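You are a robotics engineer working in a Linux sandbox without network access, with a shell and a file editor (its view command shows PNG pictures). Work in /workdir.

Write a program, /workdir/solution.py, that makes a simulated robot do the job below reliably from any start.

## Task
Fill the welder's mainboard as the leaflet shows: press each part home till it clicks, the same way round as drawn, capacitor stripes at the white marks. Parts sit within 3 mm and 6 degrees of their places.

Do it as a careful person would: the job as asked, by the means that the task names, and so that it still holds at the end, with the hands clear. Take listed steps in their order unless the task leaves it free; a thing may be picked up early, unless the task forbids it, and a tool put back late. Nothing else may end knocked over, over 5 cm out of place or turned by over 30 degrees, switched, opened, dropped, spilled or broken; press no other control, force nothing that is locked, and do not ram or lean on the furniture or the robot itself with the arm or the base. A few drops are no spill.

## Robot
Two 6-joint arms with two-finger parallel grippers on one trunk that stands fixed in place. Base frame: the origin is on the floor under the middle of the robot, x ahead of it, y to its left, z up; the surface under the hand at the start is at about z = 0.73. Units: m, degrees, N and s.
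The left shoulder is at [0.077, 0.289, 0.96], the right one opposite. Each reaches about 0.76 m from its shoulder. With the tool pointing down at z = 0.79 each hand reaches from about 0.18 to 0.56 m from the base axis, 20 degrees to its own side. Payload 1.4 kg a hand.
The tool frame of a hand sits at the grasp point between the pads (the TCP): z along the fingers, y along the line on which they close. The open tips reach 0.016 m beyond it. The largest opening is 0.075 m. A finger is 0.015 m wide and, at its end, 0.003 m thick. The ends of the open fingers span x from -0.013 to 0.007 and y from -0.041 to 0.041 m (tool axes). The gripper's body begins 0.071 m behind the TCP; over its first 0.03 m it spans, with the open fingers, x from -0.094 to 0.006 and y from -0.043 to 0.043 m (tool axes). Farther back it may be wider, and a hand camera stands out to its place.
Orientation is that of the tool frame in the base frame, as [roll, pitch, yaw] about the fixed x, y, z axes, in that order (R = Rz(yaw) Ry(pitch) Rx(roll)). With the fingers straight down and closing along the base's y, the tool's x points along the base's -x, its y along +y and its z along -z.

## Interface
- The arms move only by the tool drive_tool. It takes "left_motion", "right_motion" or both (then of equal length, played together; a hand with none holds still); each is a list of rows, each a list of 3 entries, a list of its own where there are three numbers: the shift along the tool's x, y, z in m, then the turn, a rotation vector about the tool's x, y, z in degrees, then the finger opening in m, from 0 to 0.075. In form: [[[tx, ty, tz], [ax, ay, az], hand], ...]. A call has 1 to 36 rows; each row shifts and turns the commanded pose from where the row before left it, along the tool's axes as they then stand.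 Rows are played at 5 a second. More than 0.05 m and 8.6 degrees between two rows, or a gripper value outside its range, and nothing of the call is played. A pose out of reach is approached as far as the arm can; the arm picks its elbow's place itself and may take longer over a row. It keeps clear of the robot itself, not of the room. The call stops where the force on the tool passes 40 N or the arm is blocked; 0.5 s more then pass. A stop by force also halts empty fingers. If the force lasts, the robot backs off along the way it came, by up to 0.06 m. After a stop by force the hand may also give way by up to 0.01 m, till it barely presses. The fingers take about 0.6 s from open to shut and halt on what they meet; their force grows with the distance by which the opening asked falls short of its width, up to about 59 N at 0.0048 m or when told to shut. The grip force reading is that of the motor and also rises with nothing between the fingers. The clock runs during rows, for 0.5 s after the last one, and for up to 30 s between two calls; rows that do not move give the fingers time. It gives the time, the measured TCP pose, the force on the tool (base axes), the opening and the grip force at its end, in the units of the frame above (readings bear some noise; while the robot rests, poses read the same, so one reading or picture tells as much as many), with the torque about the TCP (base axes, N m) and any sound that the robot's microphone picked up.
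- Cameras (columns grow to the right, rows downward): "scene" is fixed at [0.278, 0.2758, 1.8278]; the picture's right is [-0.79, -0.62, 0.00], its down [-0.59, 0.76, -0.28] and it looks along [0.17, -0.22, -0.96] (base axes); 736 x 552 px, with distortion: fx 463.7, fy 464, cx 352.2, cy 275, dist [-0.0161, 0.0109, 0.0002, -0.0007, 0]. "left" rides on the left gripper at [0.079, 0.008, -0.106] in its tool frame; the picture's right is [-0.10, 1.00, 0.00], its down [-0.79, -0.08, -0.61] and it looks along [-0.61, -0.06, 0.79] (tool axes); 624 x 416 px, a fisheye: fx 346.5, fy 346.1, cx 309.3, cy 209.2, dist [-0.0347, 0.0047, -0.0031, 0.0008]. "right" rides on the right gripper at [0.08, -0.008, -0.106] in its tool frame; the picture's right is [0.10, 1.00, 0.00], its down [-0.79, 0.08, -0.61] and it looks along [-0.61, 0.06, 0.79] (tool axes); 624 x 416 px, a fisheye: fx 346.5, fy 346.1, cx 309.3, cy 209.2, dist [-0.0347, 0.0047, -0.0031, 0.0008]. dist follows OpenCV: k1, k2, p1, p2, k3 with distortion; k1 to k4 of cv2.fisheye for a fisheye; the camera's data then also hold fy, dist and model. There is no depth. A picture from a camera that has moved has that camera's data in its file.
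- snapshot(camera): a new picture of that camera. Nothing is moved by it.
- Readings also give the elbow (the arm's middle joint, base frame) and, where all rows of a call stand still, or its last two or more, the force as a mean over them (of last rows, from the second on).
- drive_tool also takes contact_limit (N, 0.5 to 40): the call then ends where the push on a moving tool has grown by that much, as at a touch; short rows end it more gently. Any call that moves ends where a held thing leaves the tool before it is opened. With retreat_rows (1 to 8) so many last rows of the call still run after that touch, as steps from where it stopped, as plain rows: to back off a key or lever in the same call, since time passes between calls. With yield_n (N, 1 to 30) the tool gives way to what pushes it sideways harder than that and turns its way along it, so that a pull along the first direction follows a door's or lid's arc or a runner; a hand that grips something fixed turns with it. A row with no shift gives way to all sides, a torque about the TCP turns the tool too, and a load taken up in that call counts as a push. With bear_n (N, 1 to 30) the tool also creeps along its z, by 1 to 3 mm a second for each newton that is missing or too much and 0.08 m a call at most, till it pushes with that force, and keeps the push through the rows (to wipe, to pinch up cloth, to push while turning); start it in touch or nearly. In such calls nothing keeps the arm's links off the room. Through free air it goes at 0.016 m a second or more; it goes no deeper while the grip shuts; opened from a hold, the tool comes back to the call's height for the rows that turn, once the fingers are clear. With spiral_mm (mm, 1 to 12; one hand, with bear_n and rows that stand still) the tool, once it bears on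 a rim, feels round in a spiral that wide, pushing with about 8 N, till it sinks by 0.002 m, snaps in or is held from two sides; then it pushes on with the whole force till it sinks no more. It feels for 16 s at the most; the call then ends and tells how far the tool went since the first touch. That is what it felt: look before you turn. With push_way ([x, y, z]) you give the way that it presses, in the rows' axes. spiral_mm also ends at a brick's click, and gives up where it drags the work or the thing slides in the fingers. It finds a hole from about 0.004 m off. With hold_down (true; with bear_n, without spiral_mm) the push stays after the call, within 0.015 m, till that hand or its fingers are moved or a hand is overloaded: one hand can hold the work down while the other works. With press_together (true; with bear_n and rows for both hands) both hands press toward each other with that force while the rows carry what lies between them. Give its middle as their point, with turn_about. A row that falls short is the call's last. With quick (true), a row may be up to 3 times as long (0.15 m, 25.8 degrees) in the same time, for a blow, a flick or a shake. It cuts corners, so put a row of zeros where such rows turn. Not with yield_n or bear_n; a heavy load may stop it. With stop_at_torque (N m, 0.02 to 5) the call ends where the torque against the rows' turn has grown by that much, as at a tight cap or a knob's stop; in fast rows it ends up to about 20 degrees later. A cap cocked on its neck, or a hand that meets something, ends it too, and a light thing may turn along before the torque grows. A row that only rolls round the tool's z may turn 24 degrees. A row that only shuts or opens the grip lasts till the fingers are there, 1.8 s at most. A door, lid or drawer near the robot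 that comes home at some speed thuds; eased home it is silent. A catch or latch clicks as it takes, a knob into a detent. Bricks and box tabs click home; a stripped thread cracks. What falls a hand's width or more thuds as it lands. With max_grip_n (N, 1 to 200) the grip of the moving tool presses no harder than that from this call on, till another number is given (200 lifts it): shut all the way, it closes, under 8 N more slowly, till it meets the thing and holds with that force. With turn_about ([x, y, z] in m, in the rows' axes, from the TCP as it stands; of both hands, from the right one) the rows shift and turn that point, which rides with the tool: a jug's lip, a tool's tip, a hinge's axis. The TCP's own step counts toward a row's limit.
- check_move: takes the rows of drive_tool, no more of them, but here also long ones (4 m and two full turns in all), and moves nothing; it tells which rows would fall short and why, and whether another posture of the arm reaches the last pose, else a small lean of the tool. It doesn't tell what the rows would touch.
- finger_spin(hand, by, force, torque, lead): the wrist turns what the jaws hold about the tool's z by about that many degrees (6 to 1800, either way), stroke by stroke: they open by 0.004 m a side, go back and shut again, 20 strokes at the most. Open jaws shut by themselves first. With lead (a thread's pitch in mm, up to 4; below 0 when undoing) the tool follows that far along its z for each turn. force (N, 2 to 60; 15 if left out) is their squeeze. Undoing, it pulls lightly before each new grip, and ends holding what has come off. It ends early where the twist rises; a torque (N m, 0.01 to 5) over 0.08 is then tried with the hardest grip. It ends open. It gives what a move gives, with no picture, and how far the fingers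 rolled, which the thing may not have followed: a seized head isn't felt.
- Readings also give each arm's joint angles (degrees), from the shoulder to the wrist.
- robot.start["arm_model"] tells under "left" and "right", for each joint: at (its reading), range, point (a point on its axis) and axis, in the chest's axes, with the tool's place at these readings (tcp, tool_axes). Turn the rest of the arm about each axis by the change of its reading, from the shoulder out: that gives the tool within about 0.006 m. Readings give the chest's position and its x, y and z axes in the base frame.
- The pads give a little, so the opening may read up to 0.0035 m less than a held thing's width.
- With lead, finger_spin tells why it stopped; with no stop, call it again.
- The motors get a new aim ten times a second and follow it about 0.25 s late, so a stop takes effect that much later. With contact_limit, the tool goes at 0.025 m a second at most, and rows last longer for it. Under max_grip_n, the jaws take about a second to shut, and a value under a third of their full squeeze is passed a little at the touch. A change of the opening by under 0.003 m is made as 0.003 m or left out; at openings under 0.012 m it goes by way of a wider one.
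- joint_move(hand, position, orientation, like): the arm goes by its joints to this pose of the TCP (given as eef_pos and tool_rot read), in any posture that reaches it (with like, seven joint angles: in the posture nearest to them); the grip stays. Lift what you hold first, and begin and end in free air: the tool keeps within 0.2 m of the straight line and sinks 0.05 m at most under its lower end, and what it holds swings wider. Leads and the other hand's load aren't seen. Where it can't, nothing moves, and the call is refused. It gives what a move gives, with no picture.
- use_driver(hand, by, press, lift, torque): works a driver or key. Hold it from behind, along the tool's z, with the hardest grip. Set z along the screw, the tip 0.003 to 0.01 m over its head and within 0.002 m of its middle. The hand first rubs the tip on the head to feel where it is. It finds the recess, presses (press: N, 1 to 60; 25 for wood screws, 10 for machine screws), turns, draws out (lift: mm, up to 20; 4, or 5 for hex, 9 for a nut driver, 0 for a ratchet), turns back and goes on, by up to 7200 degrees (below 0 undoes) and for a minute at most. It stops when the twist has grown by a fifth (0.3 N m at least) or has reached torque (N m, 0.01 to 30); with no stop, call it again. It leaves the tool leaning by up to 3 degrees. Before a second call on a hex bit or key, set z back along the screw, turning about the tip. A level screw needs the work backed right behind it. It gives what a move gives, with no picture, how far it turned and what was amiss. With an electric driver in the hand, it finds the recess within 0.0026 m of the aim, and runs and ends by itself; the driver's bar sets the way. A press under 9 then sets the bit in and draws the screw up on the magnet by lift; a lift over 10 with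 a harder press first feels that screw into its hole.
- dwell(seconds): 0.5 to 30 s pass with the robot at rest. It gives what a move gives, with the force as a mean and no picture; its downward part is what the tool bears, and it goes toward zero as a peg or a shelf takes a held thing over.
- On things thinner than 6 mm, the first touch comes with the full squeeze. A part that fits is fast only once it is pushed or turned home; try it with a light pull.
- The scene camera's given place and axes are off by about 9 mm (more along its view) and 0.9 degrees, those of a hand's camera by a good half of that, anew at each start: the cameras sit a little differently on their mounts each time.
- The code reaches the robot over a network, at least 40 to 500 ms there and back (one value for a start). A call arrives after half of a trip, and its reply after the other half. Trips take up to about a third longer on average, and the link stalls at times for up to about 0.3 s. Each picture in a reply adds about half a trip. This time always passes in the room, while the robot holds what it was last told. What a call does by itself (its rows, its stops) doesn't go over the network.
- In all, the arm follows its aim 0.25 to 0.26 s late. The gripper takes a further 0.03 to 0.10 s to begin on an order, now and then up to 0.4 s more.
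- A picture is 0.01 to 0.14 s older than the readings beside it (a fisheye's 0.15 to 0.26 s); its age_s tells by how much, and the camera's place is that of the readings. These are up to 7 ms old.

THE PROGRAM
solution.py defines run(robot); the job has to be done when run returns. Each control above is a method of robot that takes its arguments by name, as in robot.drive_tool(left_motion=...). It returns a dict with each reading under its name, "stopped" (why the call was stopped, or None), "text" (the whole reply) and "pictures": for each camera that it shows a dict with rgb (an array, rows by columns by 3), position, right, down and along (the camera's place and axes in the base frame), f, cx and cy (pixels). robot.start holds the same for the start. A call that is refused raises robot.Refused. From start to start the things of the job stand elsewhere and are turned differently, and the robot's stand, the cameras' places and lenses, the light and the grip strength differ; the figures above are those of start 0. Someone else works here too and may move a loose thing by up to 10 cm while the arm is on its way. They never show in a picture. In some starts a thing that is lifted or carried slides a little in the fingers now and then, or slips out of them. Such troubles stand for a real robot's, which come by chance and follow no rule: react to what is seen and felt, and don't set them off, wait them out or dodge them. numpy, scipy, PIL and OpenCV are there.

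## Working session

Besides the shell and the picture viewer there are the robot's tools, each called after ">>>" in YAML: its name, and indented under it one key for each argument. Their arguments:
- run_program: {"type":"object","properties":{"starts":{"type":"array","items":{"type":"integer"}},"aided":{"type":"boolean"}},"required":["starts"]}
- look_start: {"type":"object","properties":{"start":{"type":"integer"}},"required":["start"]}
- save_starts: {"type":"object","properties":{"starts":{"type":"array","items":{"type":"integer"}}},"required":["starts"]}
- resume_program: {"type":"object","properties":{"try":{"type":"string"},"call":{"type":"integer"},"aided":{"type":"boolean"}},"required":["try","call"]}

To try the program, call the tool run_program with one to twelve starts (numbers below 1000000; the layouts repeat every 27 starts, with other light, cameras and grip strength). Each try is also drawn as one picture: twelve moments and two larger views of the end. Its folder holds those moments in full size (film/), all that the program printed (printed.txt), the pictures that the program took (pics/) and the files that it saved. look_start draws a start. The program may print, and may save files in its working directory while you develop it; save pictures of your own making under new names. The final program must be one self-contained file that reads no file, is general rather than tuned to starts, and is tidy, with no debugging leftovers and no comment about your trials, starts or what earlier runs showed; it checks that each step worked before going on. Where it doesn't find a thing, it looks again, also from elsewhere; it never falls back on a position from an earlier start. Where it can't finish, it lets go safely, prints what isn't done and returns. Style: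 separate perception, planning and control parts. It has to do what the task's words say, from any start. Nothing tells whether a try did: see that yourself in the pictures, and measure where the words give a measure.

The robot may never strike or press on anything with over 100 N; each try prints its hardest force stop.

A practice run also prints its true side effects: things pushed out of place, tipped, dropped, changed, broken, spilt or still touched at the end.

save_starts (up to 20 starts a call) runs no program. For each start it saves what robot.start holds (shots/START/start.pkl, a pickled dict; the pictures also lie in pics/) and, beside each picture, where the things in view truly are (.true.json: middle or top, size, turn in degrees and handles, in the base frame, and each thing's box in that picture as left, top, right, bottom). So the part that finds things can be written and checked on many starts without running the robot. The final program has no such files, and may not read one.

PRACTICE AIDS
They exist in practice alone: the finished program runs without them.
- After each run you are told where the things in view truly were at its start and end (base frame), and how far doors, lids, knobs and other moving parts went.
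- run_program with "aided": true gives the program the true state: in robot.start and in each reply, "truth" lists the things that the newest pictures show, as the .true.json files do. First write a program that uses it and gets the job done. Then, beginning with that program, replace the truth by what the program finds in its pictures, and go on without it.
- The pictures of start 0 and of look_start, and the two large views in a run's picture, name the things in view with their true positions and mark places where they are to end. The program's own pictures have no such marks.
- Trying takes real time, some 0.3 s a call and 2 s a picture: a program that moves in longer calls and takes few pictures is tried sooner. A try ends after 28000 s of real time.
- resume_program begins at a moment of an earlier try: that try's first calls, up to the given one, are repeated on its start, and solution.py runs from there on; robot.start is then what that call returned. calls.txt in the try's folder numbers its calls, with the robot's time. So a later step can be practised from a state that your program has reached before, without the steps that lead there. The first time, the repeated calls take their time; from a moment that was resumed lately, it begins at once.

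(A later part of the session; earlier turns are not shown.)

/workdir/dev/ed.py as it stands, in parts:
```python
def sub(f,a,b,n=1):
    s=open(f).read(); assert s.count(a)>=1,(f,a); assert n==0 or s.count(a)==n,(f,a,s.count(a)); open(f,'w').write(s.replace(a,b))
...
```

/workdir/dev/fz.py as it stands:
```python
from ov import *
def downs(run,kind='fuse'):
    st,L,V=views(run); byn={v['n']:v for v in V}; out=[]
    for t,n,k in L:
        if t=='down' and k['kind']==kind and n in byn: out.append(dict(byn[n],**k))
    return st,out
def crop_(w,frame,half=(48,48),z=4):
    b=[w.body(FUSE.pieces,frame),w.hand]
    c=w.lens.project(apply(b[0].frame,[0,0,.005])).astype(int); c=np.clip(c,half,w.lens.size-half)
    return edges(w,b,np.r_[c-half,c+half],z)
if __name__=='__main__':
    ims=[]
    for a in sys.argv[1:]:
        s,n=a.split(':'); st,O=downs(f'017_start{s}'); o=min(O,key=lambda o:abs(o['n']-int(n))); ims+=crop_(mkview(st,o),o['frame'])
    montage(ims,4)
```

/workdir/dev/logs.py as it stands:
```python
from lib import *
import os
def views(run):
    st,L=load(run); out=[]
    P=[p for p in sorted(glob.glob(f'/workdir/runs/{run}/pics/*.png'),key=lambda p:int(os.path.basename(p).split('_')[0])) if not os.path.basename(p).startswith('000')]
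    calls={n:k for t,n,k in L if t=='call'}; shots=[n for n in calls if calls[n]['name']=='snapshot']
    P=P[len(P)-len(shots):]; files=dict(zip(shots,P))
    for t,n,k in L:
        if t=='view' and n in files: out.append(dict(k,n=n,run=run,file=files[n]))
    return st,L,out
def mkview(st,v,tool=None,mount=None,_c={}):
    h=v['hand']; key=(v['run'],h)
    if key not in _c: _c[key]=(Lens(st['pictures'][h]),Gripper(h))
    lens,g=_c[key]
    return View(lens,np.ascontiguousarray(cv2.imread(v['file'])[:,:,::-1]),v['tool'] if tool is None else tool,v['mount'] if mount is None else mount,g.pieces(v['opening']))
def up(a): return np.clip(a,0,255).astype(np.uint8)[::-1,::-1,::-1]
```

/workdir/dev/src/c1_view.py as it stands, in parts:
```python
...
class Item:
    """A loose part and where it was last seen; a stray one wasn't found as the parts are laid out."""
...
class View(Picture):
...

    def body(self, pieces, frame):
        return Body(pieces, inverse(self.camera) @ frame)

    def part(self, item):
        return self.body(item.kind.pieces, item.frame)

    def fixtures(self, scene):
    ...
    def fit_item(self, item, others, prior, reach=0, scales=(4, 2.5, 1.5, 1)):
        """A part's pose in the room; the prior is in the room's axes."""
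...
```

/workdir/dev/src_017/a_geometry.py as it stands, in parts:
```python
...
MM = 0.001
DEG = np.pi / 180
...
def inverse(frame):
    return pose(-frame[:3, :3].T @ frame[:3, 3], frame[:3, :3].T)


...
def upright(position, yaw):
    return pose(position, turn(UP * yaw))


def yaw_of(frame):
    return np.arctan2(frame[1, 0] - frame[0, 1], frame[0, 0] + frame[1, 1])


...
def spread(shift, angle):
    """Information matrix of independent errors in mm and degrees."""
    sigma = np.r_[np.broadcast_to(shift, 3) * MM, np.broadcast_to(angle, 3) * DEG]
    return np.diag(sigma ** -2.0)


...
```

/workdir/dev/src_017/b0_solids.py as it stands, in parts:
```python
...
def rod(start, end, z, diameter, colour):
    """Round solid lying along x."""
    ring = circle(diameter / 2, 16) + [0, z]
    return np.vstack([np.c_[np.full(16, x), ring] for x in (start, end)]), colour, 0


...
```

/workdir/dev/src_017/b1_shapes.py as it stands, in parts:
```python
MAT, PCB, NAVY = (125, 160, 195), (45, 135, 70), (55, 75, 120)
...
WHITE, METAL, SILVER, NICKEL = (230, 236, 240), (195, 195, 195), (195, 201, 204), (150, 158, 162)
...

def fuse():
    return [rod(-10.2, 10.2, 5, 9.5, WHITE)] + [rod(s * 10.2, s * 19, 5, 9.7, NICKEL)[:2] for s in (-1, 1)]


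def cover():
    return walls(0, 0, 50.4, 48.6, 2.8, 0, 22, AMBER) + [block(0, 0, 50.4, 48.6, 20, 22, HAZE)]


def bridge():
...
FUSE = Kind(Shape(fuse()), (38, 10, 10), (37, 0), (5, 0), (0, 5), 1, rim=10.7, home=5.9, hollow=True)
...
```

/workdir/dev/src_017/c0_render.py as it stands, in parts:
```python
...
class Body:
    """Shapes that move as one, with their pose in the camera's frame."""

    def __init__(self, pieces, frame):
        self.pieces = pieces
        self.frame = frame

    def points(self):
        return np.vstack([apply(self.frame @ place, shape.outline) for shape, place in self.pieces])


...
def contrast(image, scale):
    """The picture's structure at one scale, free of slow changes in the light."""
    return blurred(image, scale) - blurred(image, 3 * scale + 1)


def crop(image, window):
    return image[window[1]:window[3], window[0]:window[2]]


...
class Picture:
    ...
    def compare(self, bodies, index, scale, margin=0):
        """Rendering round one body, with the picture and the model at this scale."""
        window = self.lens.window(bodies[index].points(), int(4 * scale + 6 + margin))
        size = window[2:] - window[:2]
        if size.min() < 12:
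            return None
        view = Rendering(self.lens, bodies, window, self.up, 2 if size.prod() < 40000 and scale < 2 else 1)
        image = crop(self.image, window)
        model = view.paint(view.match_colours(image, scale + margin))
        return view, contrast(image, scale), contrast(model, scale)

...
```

View /tmp/a.png

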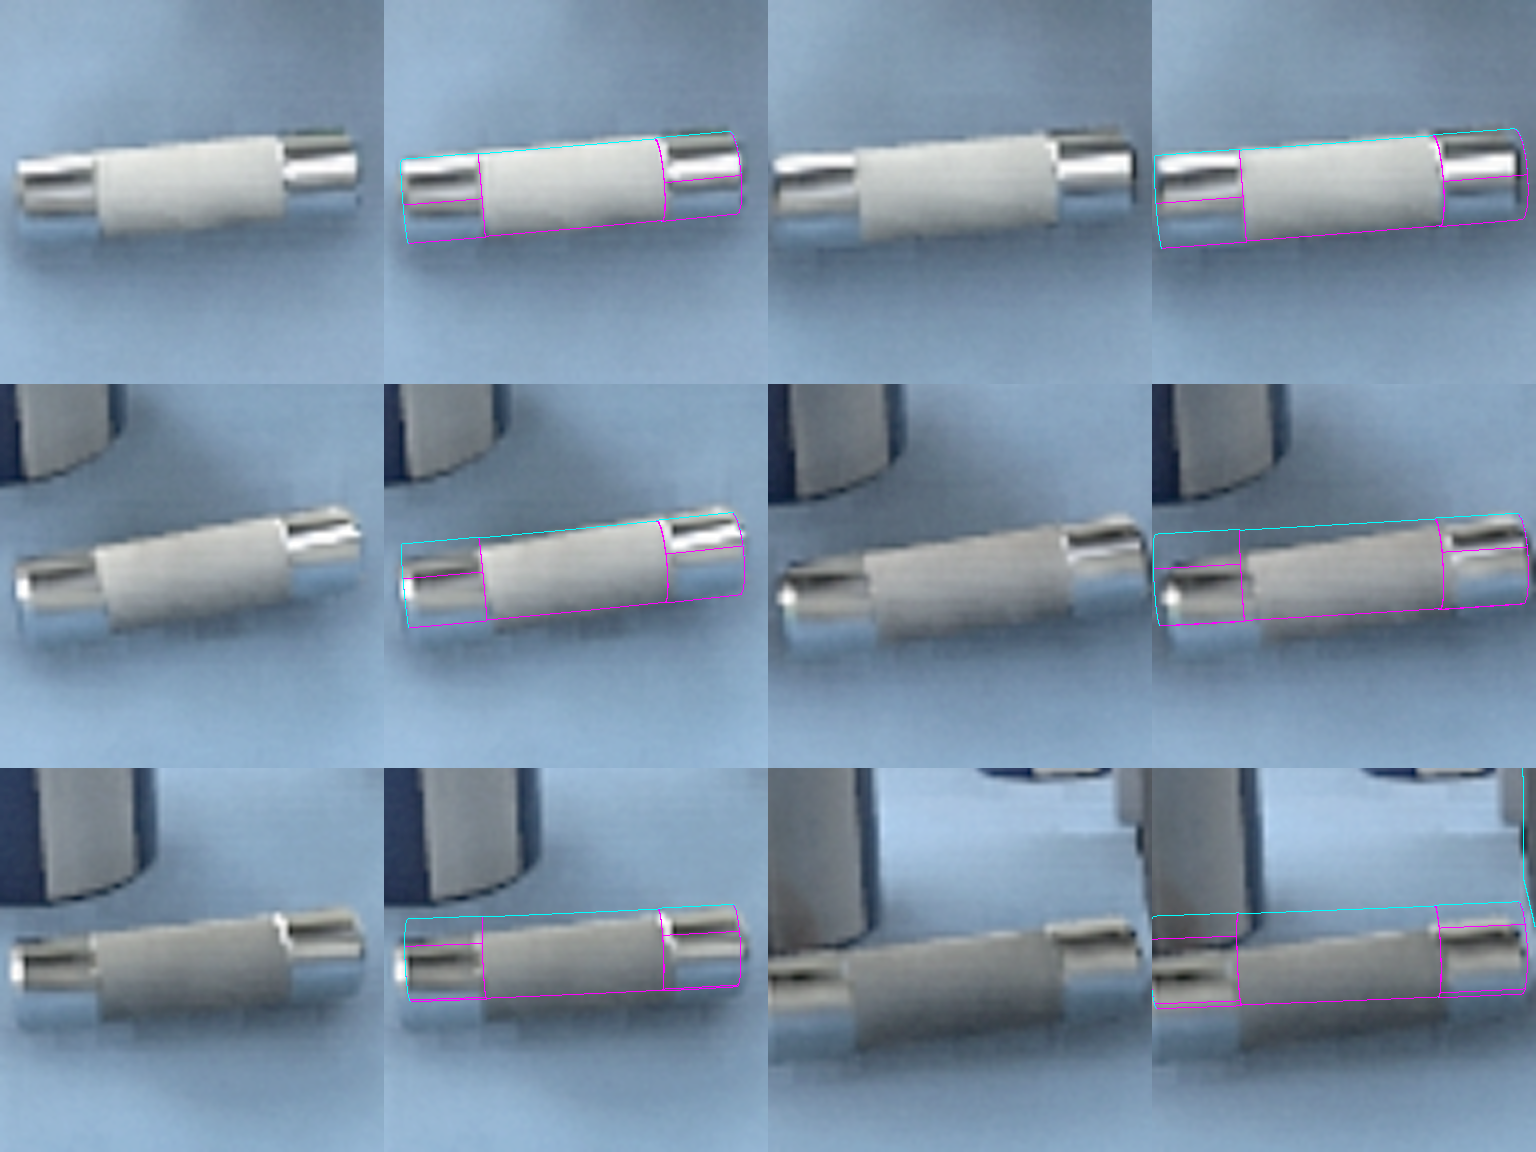

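```bash
cd /workdir/dev; export OMP_NUM_THREADS=1; for s in 18 14 5 10; do echo == $s; awk '/PLAN F1 F2/{exit} {print}' ../runs/017_start$s/say.txt | grep -E "down|shut|RESULT|PLAN" | cut -c1-120; done
```

```text
== 18
  35 PLAN F1 left tilt 15 side -1 cost 0.2 [0.536 0.328 0.723] 
  39 down [-2.1 -0.4 -6.5  0.1  0.4  0.2] [-0.8 -0.8  0.   0.  -0.3 -1.7] 0.57
  43 down [-0.3 -1.2 -3.4 -0.2  0.2 -0.1] [-4.6  2.  -0.3 -0.1 -0.2  0.6] 0.54
  46 shut 36.7 38.0 [ 1.6 -0.4 -0.3 -0.7 -1.4 -0.3]
  97 RESULT F1 put back
 103 set down [-2.6 -0.6  5.5 -0.1  0.3  0.2] p0.59 2.4 [0.3, 0.6, 2.5]
 105 PLAN F1 left tilt 10 side -1 cost 1.5 [0.397 0.279 0.723] 
 109 down [ 1.7  1.1 -2.2  0.1 -0.3  0.2] [-0.9 -0.3  0.  -0.1 -0.3  2.3] 0.61
 114 down [-0.2 -0.1 -2.8  0.   0.2  0.1] [-4.   0.4 -0.3  0.1 -0.3  0.5] 0.54
 116 shut 36.7 38.0 [-0.1 -0.3 -0.5 -0.3 -0.9  0. ]
 132 RESULT F1 0
 134 PLAN F2 left tilt 25 side -1 cost 9.7 [0.496 0.26  0.718] 
 138 down [ 0.1 -0.7 -3.6 -0.  -0.1 -0.2] [ 0.7 -0.8  0.1  0.2 -0.2 -2.5] 0.45
 142 down [ 0.1  0.1 -5.2 -0.1  0.   0.2] [-7.2  1.3 -0.6  0.4 -0.2 -3.4] 0.31
 142 PLAN F2 left tilt 15 side -1 cost 5.2 [0.492 0.259 0.726] 
 147 down [ 0.6 -0.8 -3.  -0.2 -0.2  0. ] [-7.   1.9 -0.   0.1 -0.  -1. ] 0.2
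 147 PLAN F2 left tilt 10 side -1 cost 7.2 [0.487 0.261 0.724] 
 150 PLAN F2 left tilt 10 side 0 cost 8.5 [0.57  0.293 0.72 ] DETOUR fuse h74 -> fuse [0.4  0.28] h89 t10
 155 down [-6.8  1.1 -7.   0.   1.5  0. ] [-2.2  5.4  0.  -0.1  0.   2.2] 0.97
 160 down [ 3.3  0.7 -3.7  0.  -1.1  0.2] [-3.8 -8.2 -0.1 -0.  -0.  -0.9] 0.71
 162 shut 8.8 10.0 [ 4.   0.9 -0.9 -0.1 -2.   0.3]
 171 set down [ 2.9 -0.5  3.1  0.1 -0.6 -0.6] p0.26 1.2 [-0.8, 0.3, 3.5]
 173 PLAN F2 left tilt 10 side -1 cost 3.0 [0.403 0.279 0.724] 
 177 down [ 1.1  0.1 -2.5 -0.1 -0.1 -0.1] [-1.3 -0.1 -0.1 -0.  -0.3  0.5] 0.61
 180 down [ 1.4 -0.1 -1.6 -0.  -0.2 -0.1] [-2.7  0.7 -0.3  0.  -0.3 -0.2] 0.59
 181 shut 36.7 38.0 [-2.2 -0.1  0.4 -0.3 -0.1 -0.1]
 242 RESULT F2 2
== 14
  33 PLAN F1 left tilt 10 side -1 cost 0.0 [0.463 0.257 0.727] 
  37 down [-0.4 -1.1 -4.8  0.2 -0.  -0.1] [ 0.1 -0.1  0.   0.  -0.2  1.2] 0.49
  40 down [ 1.  -1.9 -1.6 -0.1 -0.4 -0.3] [-1.6 -0.2 -0.4  0.2 -0.3 -1. ] 0.39
  40 PLAN F1 left tilt 5 side -1 cost 1.5 [0.464 0.253 0.73 ] 
  45 down [ 1.3  0.5 -3.5 -0.  -0.1 -0.2] [ 0.4 -0.8  0.1  0.  -0.3  1. ] 0.53
  48 down [ 0.8 -0.2 -3.   0.1 -0.1 -0.2] [-2.6 -0.  -0.4  0.1 -0.3  0.2] 0.45
  49 shut 36.7 38.0 [-1.3 -2.6  0.1 -0.3 -0.2  0.4]
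  64 RESULT F1 0
  66 PLAN F2 left tilt 5 side -1 cost 2.7 [0.536 0.357 0.728] 
  70 down [-1.7 -1.4 -6.5  0.   0.3  0.1] [-0.   0.4  0.1 -0.2 -0.3  1.2] 0.72
  73 down [-0.9 -0.4 -1.9 -0.2  0.2  0.1] [-2.2  1.2 -0.6 -0.1 -0.4 -0.2] 0.72
  75 shut 37.0 38.0 [ 1.6 -0.4 -0.8 -0.4 -1.   0.2]
 115 RESULT F2 put back
 122 set down [-0.8  2.3  4.   0.5  0.2  0.1] p0.64 3.8 [1.1, 0.2, 1.0]
 124 PLAN F2 left tilt 10 side -1 cost 1.5 [0.479 0.282 0.729] 
 128 down [ 0.8  0.2 -3.3  0.1 -0.2 -0. ] [ 0.7 -0.8 -0.1 -0.  -0.2 -0. ] 0.73
 131 down [ 0.2 -0.5 -1.8  0.   0.  -0. ] [-2.   0.4 -0.5 -0.  -0.3  1.4] 0.67
 132 shut 36.7 38.0 [-2.2 -0.4  0.2 -0.3  0.1  1.5]
 149 RESULT F2 0
== 5
  33 PLAN F1 left tilt 10 side -1 cost 0.0 [0.331 0.347 0.729] 
  37 down [ 1.1  1.4 -3.3  0.2 -0.1  0.4] [-0.4 -0.4  0.  -0.  -0.4 -0.1] 0.7
  40 down [ 1.  -0.5 -1.5 -0.2 -0.2 -0.2] [-2.1  0.4 -0.4  0.  -0.4 -0.3] 0.65
  41 shut 36.6 38.0 [-1.5 -0.6  0.1 -0.4 -0.1 -0.8]
  56 RESULT F1 0
  58 PLAN F2 left tilt 10 side -1 cost 0.0 [0.375 0.285 0.727] 
  62 down [ 0.9  0.4 -2.9 -0.1 -0.2  0. ] [ 0.7 -0.2 -0.1 -0.1 -0.2 -0.6] 0.47
  65 down [ 1.7  0.1 -3.1 -0.  -0.5 -0. ] [-2.7  1.7 -0.8 -0.1 -0.3  0.3] 0.46
  67 shut 36.6 38.0 [ 0.4  0.4 -0.6 -0.2 -0.7  0.1]
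 105 RESULT F2 1
== 10
  35 PLAN F1 left tilt 10 side -1 cost 0.0 [0.449 0.32  0.732] 
  39 down [ 1.7  1.8 -4.2  0.3 -0.4 -0.1] [ 0.4 -0.5 -0.1  0.1 -0.3  1.8] 0.6
  43 down [-2.1  0.5 -1.  -0.1  0.5  0. ] [-2.6 -0.7 -0.8  0.3 -0.5  0.9] 0.54
  45 shut 36.9 38.0 [-0.9 -1.2 -0.9 -0.2 -0.3 -0.2]
  61 RESULT F1 0
  63 PLAN F2 left tilt 15 side -1 cost 0.2 [0.344 0.182 0.729] 
  67 down [ 1.4 -0.9 -2.4 -0.2 -0.6 -0.2] [-0.6  0.2 -0.1 -0.1 -0.4  0.9] 0.71
  70 down [ 2.  -1.5 -0.5 -0.2 -0.4  0.1] [-3.2 -7.5 -0.5 -0.1 -0.2  0.7] 0.61
  73 shut 36.9 38.0 [-0.7 -0.6 -0.2 -0.2  0.3 -0. ]
 109 RESULT F2 1
```

```bash
cd /workdir/dev; export OMP_NUM_THREADS=1; python3 fz.py 18:43 18:142 18:160 14:73 5:65 10:70 14:40 18:155
```

```text
(no output)
```

View /tmp/a.png

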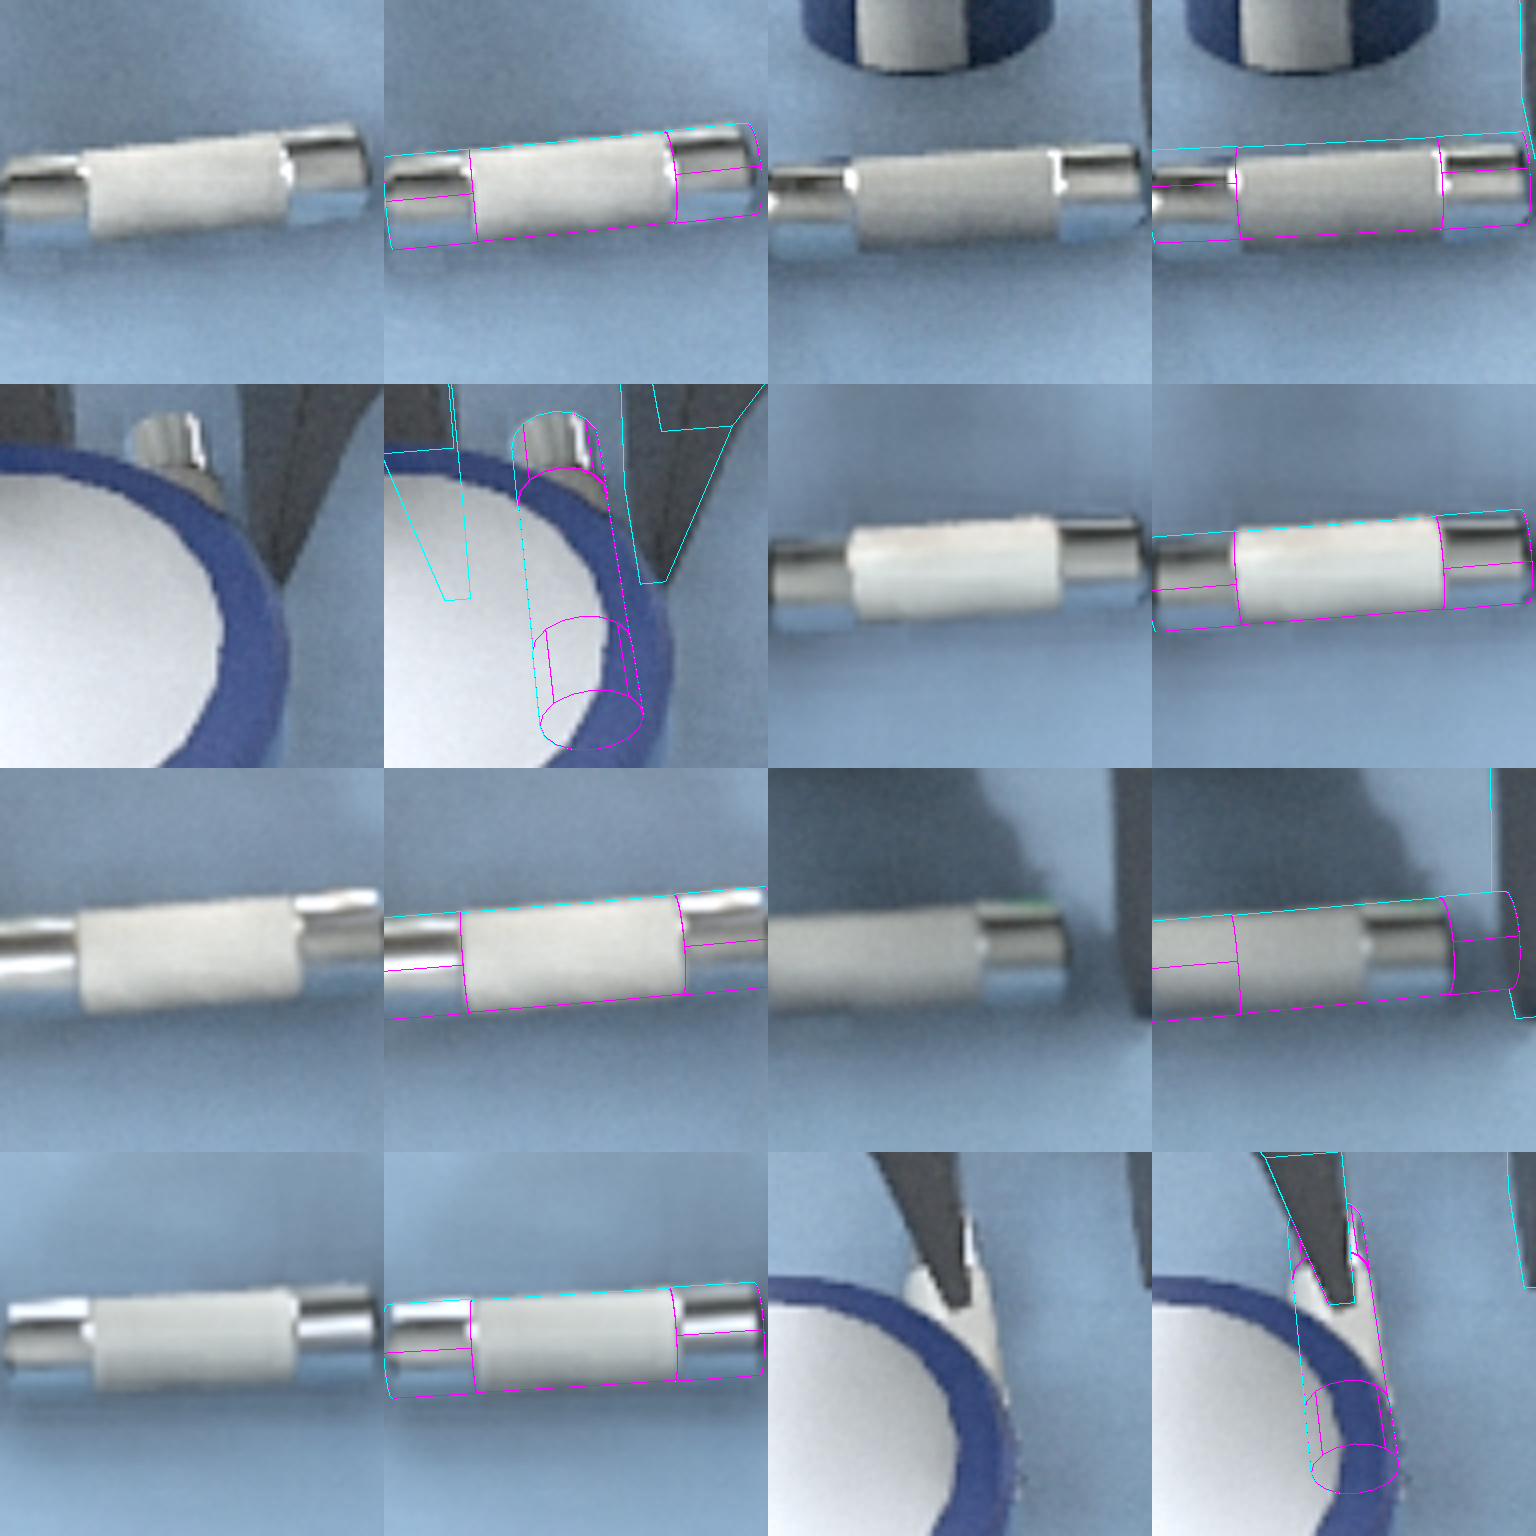

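```bash
cd /workdir/dev; export OMP_NUM_THREADS=1; awk '/PLAN F1 F2/{exit} {print}' ../runs/017_start18/say.txt | sed -n 4,42p | cut -c1-120; awk '/PLAN F1 F2/{exit} {print}' ../runs/017_start14/say.txt | sed -n 22,56p | cut -c1-120
```

```text
  37 look True True [] [ 2.6 -1.  -2.5 -0.2 -0.5  3. ] 0.7
  39 down [-2.1 -0.4 -6.5  0.1  0.4  0.2] [-0.8 -0.8  0.   0.  -0.3 -1.7] 0.57
  43 down [-0.3 -1.2 -3.4 -0.2  0.2 -0.1] [-4.6  2.  -0.3 -0.1 -0.2  0.6] 0.54
  46 shut 36.7 38.0 [ 1.6 -0.4 -0.3 -0.7 -1.4 -0.3]
  51 hover  [-0.1 -0.  19.4] [-0.8  6.3 -0.2] b0.78 p0.47 2.3  
  53 hover  [ 3.7  2.7 12.2] [0.2 4.6 0.1] b0.78 p0.51 2.2  
  58 aim    [5.7 1.2 8.8] [-0.2  4.3 -0.1]   
  60 touch  [5.  1.2 7.9] [-0.2  4.4  0.1]   
  62 sweep  [-6.2  2.3  6.5] [-0.1  4.4  1. ] b0.79 p0.23 -0.1  
  63 end    [-6.3  2.2  6.7] [-0.1  4.5  1. ] b0.77 p0.23 0.1  
  67 hover  [ 3.7  2.7 24.1] [-0.2  4.8  0.4] b0.78 p0.36 2.2  
  69 hover  [ 3.8  3.  11.5] [ 0.2  5.3 -0.4] b0.78 p0.52 2.1  
  70 aim    [6.  2.  8.8] [-0.3  4.7  0. ]   
  72 touch  [7.  0.9 7.7] [-0.3  4.9 -0.2]   
  74 sweep  [-3.9  2.1  6.5] [0.2 4.5 1. ] b0.79 p0.25 -0.2  
  75 end    [-3.9  2.1  6.5] [0.2 4.5 0.9] b0.78 p0.24 -0.2  
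  79 hover  [ 2.   0.7 23.2] [-0.3  5.4  0.1] b0.78 p0.41 2.2  
  81 hover  [ 3.8  1.8 12.3] [ 0.1  5.1 -0.5] b0.78 p0.52 2.0  
  82 aim    [4.4 3.2 9. ] [ 0.3  5.1 -0.1]   
  84 touch  [5.2 2.9 7.6] [ 0.2  5.2 -0. ]   
  86 sweep  [0.6 3.8 8.3] [0.4 3.8 1.2] b0.78 p0.37 1.5  
  87 F6     [-0.4  3.9  8.5] [ 0.   0.1 -0.2]   F5.3
  88 F13    [0.3 2.8 6.6] [-0.1  0.  -0.4]   F17.4
  89 F19    [0.  2.8 5.5] [-0.2 -0.  -0.2]   F23.7
  90 F25    [-0.4 -1.7 -0.3] [-1.1  0.2 -0.4]   F27.7
  91 F30    [-0.5 -2.5 -2.5] [-1.3  0.1 -0.3]   F34.5
  92 F26    [0.3 1.  0.3] [-5.2 -0.1 -0.3]   F27.9
  93 F28    [-0.3 -0.4  3.5] [ 2.8 -0.2 -0.3]   F24.6
  94 F30    [-0.6 -2.3 -1.9] [-2.1  0.  -0.3]   F28.9
  96 end    [-1.7  4.4  5.4] [-0.9 -0.2  0.1] b0.78 p0.33 -1.0  
  97 RESULT F1 put back
 103 set down [-2.6 -0.6  5.5 -0.1  0.3  0.2] p0.59 2.4 [0.3, 0.6, 2.5]
 105 PLAN F1 left tilt 10 side -1 cost 1.5 [0.397 0.279 0.723] 
 107 look True True [] [ 6.3  0.9 -0.3 -0.  -0.4 -1.9] 0.74
 109 down [ 1.7  1.1 -2.2  0.1 -0.3  0.2] [-0.9 -0.3  0.  -0.1 -0.3  2.3] 0.61
 114 down [-0.2 -0.1 -2.8  0.   0.2  0.1] [-4.   0.4 -0.3  0.1 -0.3  0.5] 0.54
 116 shut 36.7 38.0 [-0.1 -0.3 -0.5 -0.3 -0.9  0. ]
 121 hover  [ 1.9  2.3 26.5] [0.1 4.6 1.3] b0.77 p0.42 1.4  
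 123 hover  [ 3.1  3.  12.1] [0.3 5.  0.3] b0.78 p0.49 1.2  
  70 down [-1.7 -1.4 -6.5  0.   0.3  0.1] [-0.   0.4  0.1 -0.2 -0.3  1.2] 0.72
  73 down [-0.9 -0.4 -1.9 -0.2  0.2  0.1] [-2.2  1.2 -0.6 -0.1 -0.4 -0.2] 0.72
  75 shut 37.0 38.0 [ 1.6 -0.4 -0.8 -0.4 -1.   0.2]
  80 hover  [ 2.9  5.8 24.7] [0.6 5.2 0.3] b0.81 p0.69 3.9  
  82 hover  [1.6 1.2 5.5] [-0.1  5.   0.5] b0.78 p0.28 -0.6  
  83 aim    [3.7 2.3 7.1] [0.1 4.1 0.4]   
  85 touch  [2.7 1.1 4.4] [-0.3  4.3  0.3]   
  87 sweep  [-5.8  3.4 10.3] [ 0.2  4.9 -0.2] b0.76 p0.64 3.9  
  88 end    [-6.   3.4 10.2] [ 0.2  4.9 -0.2] b0.78 p0.64 3.9  
  92 hover  [ 2.5  1.7 23.4] [-0.3  5.2  0.8] b0.80 p0.66 4.0  
  94 hover  [ 2.3 -0.1  7.6] [-0.3  5.7 -0. ] b0.78 p0.02 2.0  
  95 aim    [4.7 1.5 8. ] [-0.   4.8 -0.1]   
  97 touch  [5.7 1.5 6.9] [ 0.1  4.8 -0.2]   
  99 sweep  [-18.3   6.    9.5] [0.8 7.1 0.7] b0.79 p0.59 3.8  
 100 end    [-19.    6.1   9.4] [0.8 7.3 0.8] b0.79 p0.59 3.8  
 104 hover  [ 2.1  1.  23.9] [-0.3  5.2  0.2] b0.80 p0.67 4.0  
 106 hover  [ 3.7  3.2 12.4] [0.3 4.2 1.1] b0.78 p0.53 3.6  
 109 aim    [2.7 2.4 9.5] [ 0.2  4.8 -0. ]   
 111 touch  [3.  2.5 9. ] [ 0.3  4.8 -0. ]   
 113 sweep  [-19.2   8.1  10.3] [ 1.1  8.  -0.6] b0.79 p0.55 3.9  
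 114 end    [-19.7   8.2  10.2] [ 1.1  8.1 -0.5] b0.79 p0.56 3.9  
 115 RESULT F2 put back
 122 set down [-0.8  2.3  4.   0.5  0.2  0.1] p0.64 3.8 [1.1, 0.2, 1.0]
 124 PLAN F2 left tilt 10 side -1 cost 1.5 [0.479 0.282 0.729] 
 126 look True True [] [ 4.3 -0.6 -1.2 -0.1 -0.4 -1.7] 0.81
 128 down [ 0.8  0.2 -3.3  0.1 -0.2 -0. ] [ 0.7 -0.8 -0.1 -0.  -0.2 -0. ] 0.73
 131 down [ 0.2 -0.5 -1.8  0.   0.  -0. ] [-2.   0.4 -0.5 -0.  -0.3  1.4] 0.67
 132 shut 36.7 38.0 [-2.2 -0.4  0.2 -0.3  0.1  1.5]
 137 hover  [ 2.5  3.  22. ] [ 0.2  5.7 -0.4] b0.80 p0.62 -0.3  
 139 hover  [ 4.   1.7 11.4] [0.  4.4 0.9] b0.78 p0.53 -0.5  
 141 aim    [3.3 2.2 8.5] [0.2 5.1 0.3]   
 143 touch  [ 2.6 -0.2  1.1] [-0.4  5.3  0.2]   
 145 sweep  [ 2.9 -0.7  1.5] [-0.   5.7 -0.9] b0.76 p0.63 -0.3  
 147 sweep  [-1.1 -0.7  0.7] [ 0.2  6.2 -1.4] b0.77 p0.64 -0.3  
 148 heard  snap
```

```bash
cd /workdir/dev; export OMP_NUM_THREADS=1; python3 ov.py 017_start18:53 017_start18:62 017_start18:96 017_start14:80 017_start14:82 017_start14:87 017_start14:139 017_start14:145
```

```text
53 fuse
62 fuse
96 fuse
80 fuse
82 fuse
87 fuse
139 fuse
145 fuse
```

View /tmp/a.png

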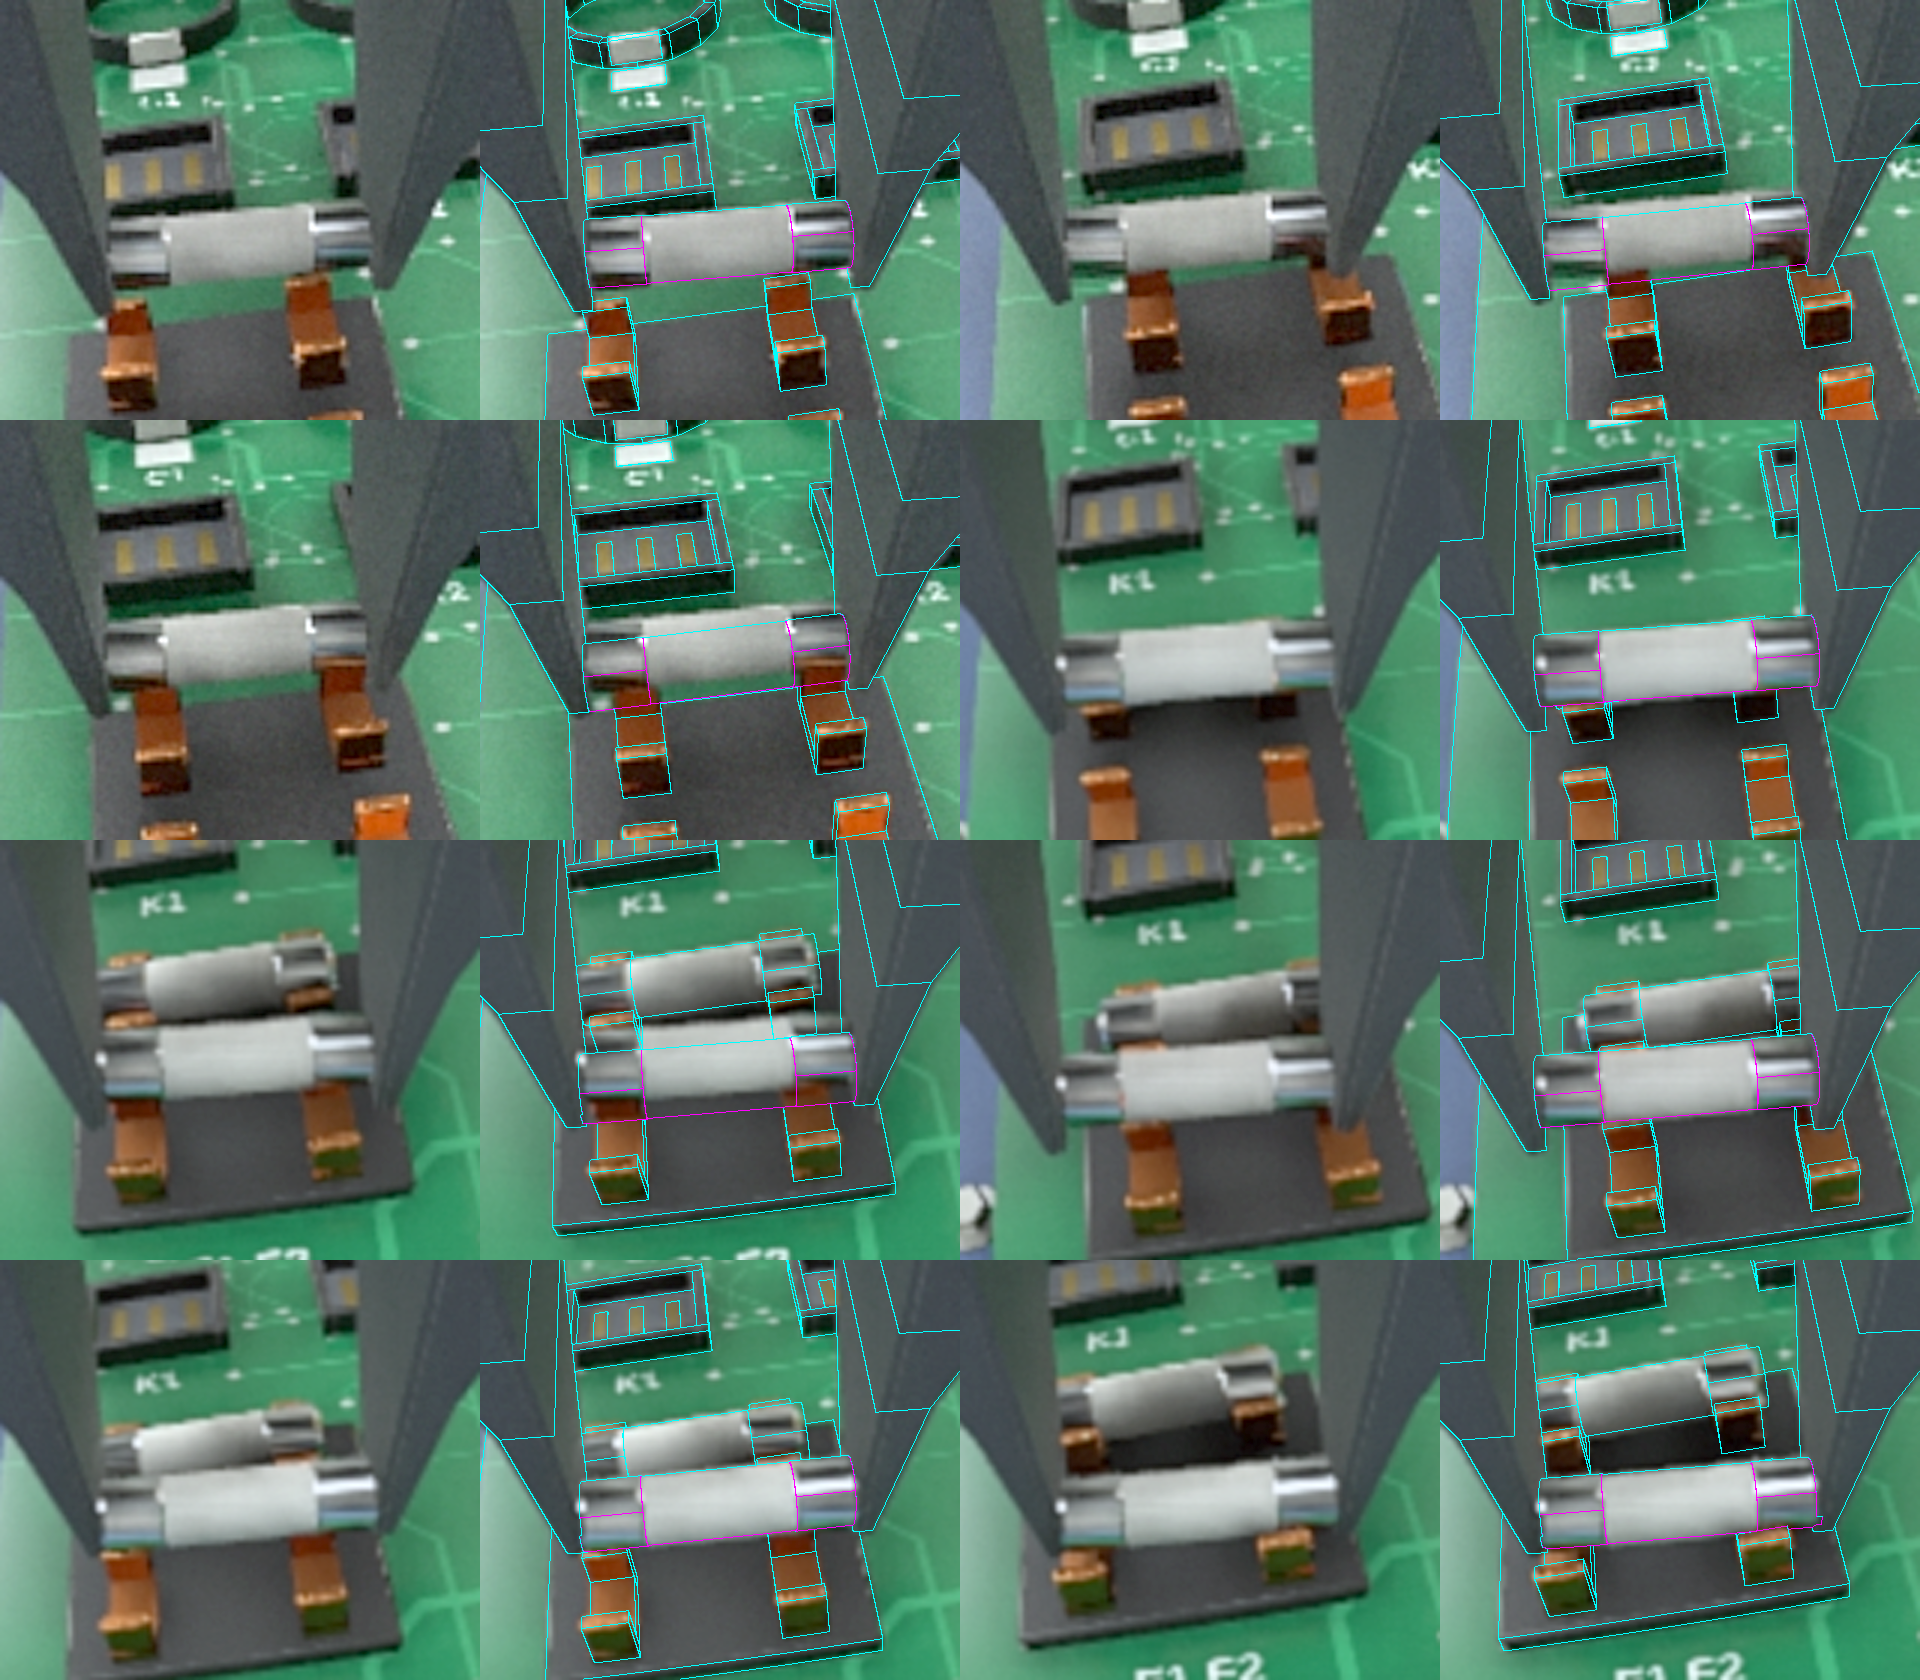

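```bash
cd /workdir/dev; for s in 5 7 8 9 10 11 12 14 15 17 18 19; do echo == $s; awk '/PLAN F1 F2/{exit} /PLAN D1/{exit} {print}' ../runs/017_start$s/say.txt | grep -E "hover|touch|sweep|F6|RESULT" | awk '{ if ($2=="hover") {h=$(NF-1) " " $NF} else if ($2=="RESULT") {print line, "=>", $3,$4; line=""} else { t=$0; sub(/\] .*/,"]",t); sub(/^ *[0-9]+ /,"",t); gsub(/ +/," ",t); if ($2=="touch") { if (line!="") print line; line=h " " t} else line=line " " t } }'; done
```

```text
== 5
p0.64 -0.1 touch [3.5 1.8 4.8] sweep [-0.9 -1.1 3.4] F6 [-0.3 -0.9 2.4] => F1 0
p0.52 1.0 touch [ 4. -0.1 2.5] sweep [ 3. -0.8 2.2] sweep [ 2.9 -0.9 2.2] F6 [5. 0.3 4.7]
p0.57 0.8 touch [ 4.2 -1.2 3.5] sweep [-0.6 -1. 2.7] F6 [0. 0.4 1.9] => F2 1
== 7
p0.56 1.0 touch [3.3 1.7 5.7] sweep [-0.5 -2.3 3.9] F6 [-0.2 -1.7 3.4] => F1 0
p0.57 0.6 touch [3.9 1.3 6. ] sweep [-1.3 -2. 3.7] F6 [-0.4 -1.2 3.3] => F2 0
== 8
p0.43 0.2 touch [ 3.2 -1.4 4.3] sweep [-0.7 -1.4 3.7] F6 [ 0.1 -1.3 3. ] => F1 0
p0.49 -0.3 touch [ 3.1 -1.2 3.7] sweep [-0.9 -1.8 3.5] F6 [-0.7 -2. 3.5] => F2 0
== 9
p0.49 0.5 touch [ 3.9 -0.6 3.7] sweep [-0.9 -0.5 3.3] F6 [-0. 0. 2.8] => F1 0
p0.68 -0.9 touch [ 5.2 -0.3 1.8] sweep [2.2 0.6 0.6] sweep [-0.4 0.5 -0.8] F6 [ 1.9 1.8 -0.3] => F2 0
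== 10
p0.52 2.0 touch [4.3 2.3 6.9] sweep [-1.2 -2.3 3.1] F6 [-0.4 -1.5 3.1] => F1 0
p0.61 2.3 touch [5.9 1.5 8.4] sweep [-1.2 -2.1 4.6] F6 [-0.9 -2. 4.5]
p0.46 1.3 touch [6.4 0.1 6. ] sweep [ 1.2 -2.1 3.5] F6 [-0.1 -1.8 2.7] => F2 1
== 11
p0.53 -0.2 touch [ 3.1 -0.4 3.4] sweep [ 1.4 -0.6 2. ] sweep [-0.4 -0.7 1.3] F6 [2.2 0.7 1. ] => F1 0
p0.43 1.1 touch [3.7 2.1 5.4] sweep [-1. -1.3 4. ] F6 [-0. -1.2 3.4] => F2 0
== 12
p0.58 0.3 touch [ 3.4 -0.3 3. ] sweep [ 3.1 -0.2 3. ] sweep [-1. -0.3 2.3] F6 [0.8 0.7 1.5] => F1 0
p0.50 -1.0 touch [ 4.4 -0.2 1. ] sweep [2.8 0.2 0.8] sweep [ 0.6 -0.1 0.1] F6 [1.9 0.8 0.7] => F2 0
== 14
p0.52 0.5 touch [ 3.2 -0.5 3.5] sweep [-1.1 -1.1 3.5] F6 [-0.5 -0.2 2.5] => F1 0
p0.28 -0.6 touch [2.7 1.1 4.4] sweep [-5.8 3.4 10.3]
p0.02 2.0 touch [5.7 1.5 6.9] sweep [-18.3 6. 9.5]
p0.53 3.6 touch [3. 2.5 9. ] sweep [-19.2 8.1 10.3] => F2 put
p0.53 -0.5 touch [ 2.6 -0.2 1.1] sweep [ 2.9 -0.7 1.5] sweep [-1.1 -0.7 0.7] F6 [0.9 0.5 0.2] => F2 0
== 15
p0.58 0.5 touch [ 4.1 -1. 3.5] sweep [-0.8 -0.8 3.5] F6 [ 0. -0.4 2.4] => F1 0
p0.59 1.1 touch [4.5 2.2 4.8] sweep [-1.1 -0.7 2.8] F6 [-0.1 -0.2 1.8] => F2 0
== 17
p0.57 -0.2 touch [3.7 2.1 5.8] sweep [-1. -1.2 3.1] F6 [-0.3 -0.6 2.7] => F1 0
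== 18
p0.51 2.2 touch [5. 1.2 7.9] sweep [-6.2 2.3 6.5]
p0.52 2.1 touch [7. 0.9 7.7] sweep [-3.9 2.1 6.5]
p0.52 2.0 touch [5.2 2.9 7.6] sweep [0.6 3.8 8.3] F6 [-0.4 3.9 8.5] => F1 put
p0.49 1.2 touch [3.1 1.7 6.4] sweep [-1.2 -1.7 4.3] F6 [-0.2 -1.4 4.2] => F1 0
p0.54 0.0 touch [ 4.1 -0.7 3.3] sweep [ 2.9 -1.6 3.2] sweep [ 2.8 -1.6 3.4] F6 [ 5.1 -0.1 5.7]
p0.55 0.1 touch [ 5.2 -0.9 3. ] sweep [ 2.7 -1.6 2.9] sweep [ 2.7 -1.5 2.9] F6 [5.3 0.2 5.7]
p0.54 0.0 touch [2.5 1. 5.7] sweep [-1.1 -1.7 3.3] F6 [-0.4 -1.3 3. ] => F2 2
== 19
p0.51 -0.6 touch [2.4 0.1 2.3] sweep [-1. -0.4 2.3] F6 [0.3 0.5 2.7] => F1 0
p0.60 0.2 touch [3.4 1.3 5.8] sweep [ 2.7 -1. 4.2] sweep [-0.6 -1.6 4. ] F6 [1.6 0.3 4.1] => F2 0
```

```bash
cd /workdir/dev; export OMP_NUM_THREADS=1; cat ed.py; cat pl7.py | head -50; python3 - <<'EOF'
from ed import *
sub('src/b1_shapes.py','''def fuse():
    return [rod(-10.2, 10.2, 5, 9.5, WHITE)] + [rod(s * 10.2, s * 19, 5, 9.7, NICKEL)[:2] for s in (-1, 1)]
''','''def fuse():
    """The lower sides of its caps mirror the mat."""
    solids = [rod(-10.2, 10.2, 5, 9.5, WHITE)]
    for s in (-1, 1):
        cap = rod(s * 10.2, s * 18.9, 5, 9.7, MAT)[0]
        solids += [(cap[cap[:, 2] > 6.5], NICKEL, 0), (cap[cap[:, 2] < 7], MAT, 0)]
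    return solids
''')
sub('src/c0_render.py','''    """Shapes that move as one, with their pose in the camera's frame."""

    def __init__(self, pieces, frame):
        self.pieces = pieces
        self.frame = frame
''','''    """Shapes that move as one, with their pose in the camera's frame; a glossy one is matched mostly by hue."""

    def __init__(self, pieces, frame, glossy=False):
        self.pieces, self.frame, self.glossy = pieces, frame, glossy
''')
sub('src/c0_render.py','''def crop(image, window):''','''HUE = [0.8, 20]
def flattened(image):
    """The picture with its colours kept, and most of its light and shade taken out."""
    return image * (170 / (image.mean(axis=-1, keepdims=True) + HUE[1])) ** HUE[0]


def crop(image, window):''')
sub('src/c0_render.py','''        return view, contrast(image, scale), contrast(model, scale)''','''        if bodies[index].glossy:
            image, model = flattened(image), flattened(np.maximum(model, 0))
        return view, contrast(image, scale), contrast(model, scale)''')
sub('src/c1_view.py','''    def body(self, pieces, frame):
        return Body(pieces, inverse(self.camera) @ frame)

    def part(self, item):
        return self.body(item.kind.pieces, item.frame)
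''','''    def body(self, pieces, frame, glossy=False):
        return Body(pieces, inverse(self.camera) @ frame, glossy)

    def part(self, item):
        return self.body(item.kind.pieces, item.frame, item.kind is FUSE)
''')
EOF
cat > fz2.py <<'EOF'
from fz import *
import pickle,os
RUNS=[f'017_start{s}' for s in (5,7,8,9,10,11,12,14,15,17,18,19)]
def cases():
    out=[]
    for r in RUNS:
        st,O=downs(r)
        for o in O: out.append((st,o,mkview(st,o)))
    return out
if __name__=='__main__':
    C=cases(); rng=np.random.default_rng(0)
    for hue in ((0,20),(0.7,20),(0.9,20),(1,20),(1,5)):
        HUE[:]=hue; L=[];S=[]
        for st,o,w in C:
            fs=[]
            for d in ((3,3,4),(-3,3,-4),(3,-3,-4),(-3,-3,4)):
                it=Item(FUSE,upright(o['frame'][:3,3]+np.r_[d[:2],0]*MM,yaw_of(o['frame'])+d[2]*DEG*.5))
                f=w.fit_item(it,[w.hand],spread((3,3,.3),(.5,.5,2)),reach=14); fs.append(np.r_[f.frame[:2,3]/MM,yaw_of(f.frame)/DEG,f.likeness])
            fs=np.array(fs); L.append(fs[:,3].mean()); S.append(np.ptp(fs[:,:3],axis=0))
        L=np.array(L);S=np.array(S); print(hue,'like',np.percentile(L,[0,5,25,50,100]),'spread',np.percentile(S,[50,90,100],axis=0).T.ravel(),flush=True)
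EOF
time python3 fz2.py
```

```text
def sub(f,a,b,n=1):
    s=open(f).read(); assert s.count(a)>=1,(f,a); assert n==0 or s.count(a)==n,(f,a,s.count(a)); open(f,'w').write(s.replace(a,b))
def between(f,a,b,new):
    s=open(f).read(); i=s.index(a); j=s.index(b,i) if b else len(s); open(f,'w').write(s[:i]+new+s[j:])
from logs import *
import time
for run in sys.argv[1:]:
    st,L,V=views(run)
    lay=[(n,k) for t,n,k in L if t=='layout'][0]; sc=Scene(); sc.board=lay[1]['board']
    for i,v in enumerate(V):
        if v['n']>lay[0]: break
        w=mkview(st,v); fit=w.fit_board(sc,rough=True)
        if fit.likeness<.5: continue
        w.hold(sc.board@inverse(fit.frame)@w.mount,w.mount); sc.place_stand(w.paper_votes(sc))
        if i%6>1: Search(w,sc).run()
    miss={k.name:sc.missing(k) for k in KINDS if sc.missing(k)}
    pl=Planner(Calibration({h:Chain(st,h) for h in SIDES}),sc); out=[]
    for place in LEAFLET:
        for _ in range(4):
            p=pl.plan(place) or pl.clearing(place)
            if p is None: out.append(place.label+':NONE'); break
            if p.place is None:
                out.append(f'{place.label}:det{p.cost:.0f}'); p.pick.item.frame=p.spot; continue
            if p.cost>5: out.append(f'{place.label}:{p.pick.hand[0]}{tilt_of(p.pick.grasp.tool)/DEG:.0f}/{p.cost:.0f}')
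            sc.loose.remove(p.pick.item); sc.filled.append(place); break
    print(run,miss,*out,flush=True)
(0, 20) like [0.13 0.25 0.38 0.52 0.79] spread [ 0.06  1.19 19.56  0.07  3.11  9.34  1.01  5.42  8.1 ]
(0.7, 20) like [0.   0.3  0.46 0.58 0.89] spread [ 0.04  0.67 12.54  0.06  3.53 20.46  0.63  4.19  8.09]
(0.9, 20) like [0.   0.36 0.54 0.63 0.89] spread [ 0.03  1.1  12.94  0.06  4.32 22.4   0.59  4.21  9.05]
(1, 20) like [0.   0.39 0.61 0.69 0.89] spread [ 0.03  1.11 12.88  0.06  3.42 20.48  0.61  4.32  9.41]
(1, 5) like [0.   0.44 0.76 0.81 0.92] spread [ 0.03  0.28 15.2   0.05  0.63 17.51  0.55  2.    8.86]
real	1m16.769s
user	1m15.554s
sys	0m0.599s
```

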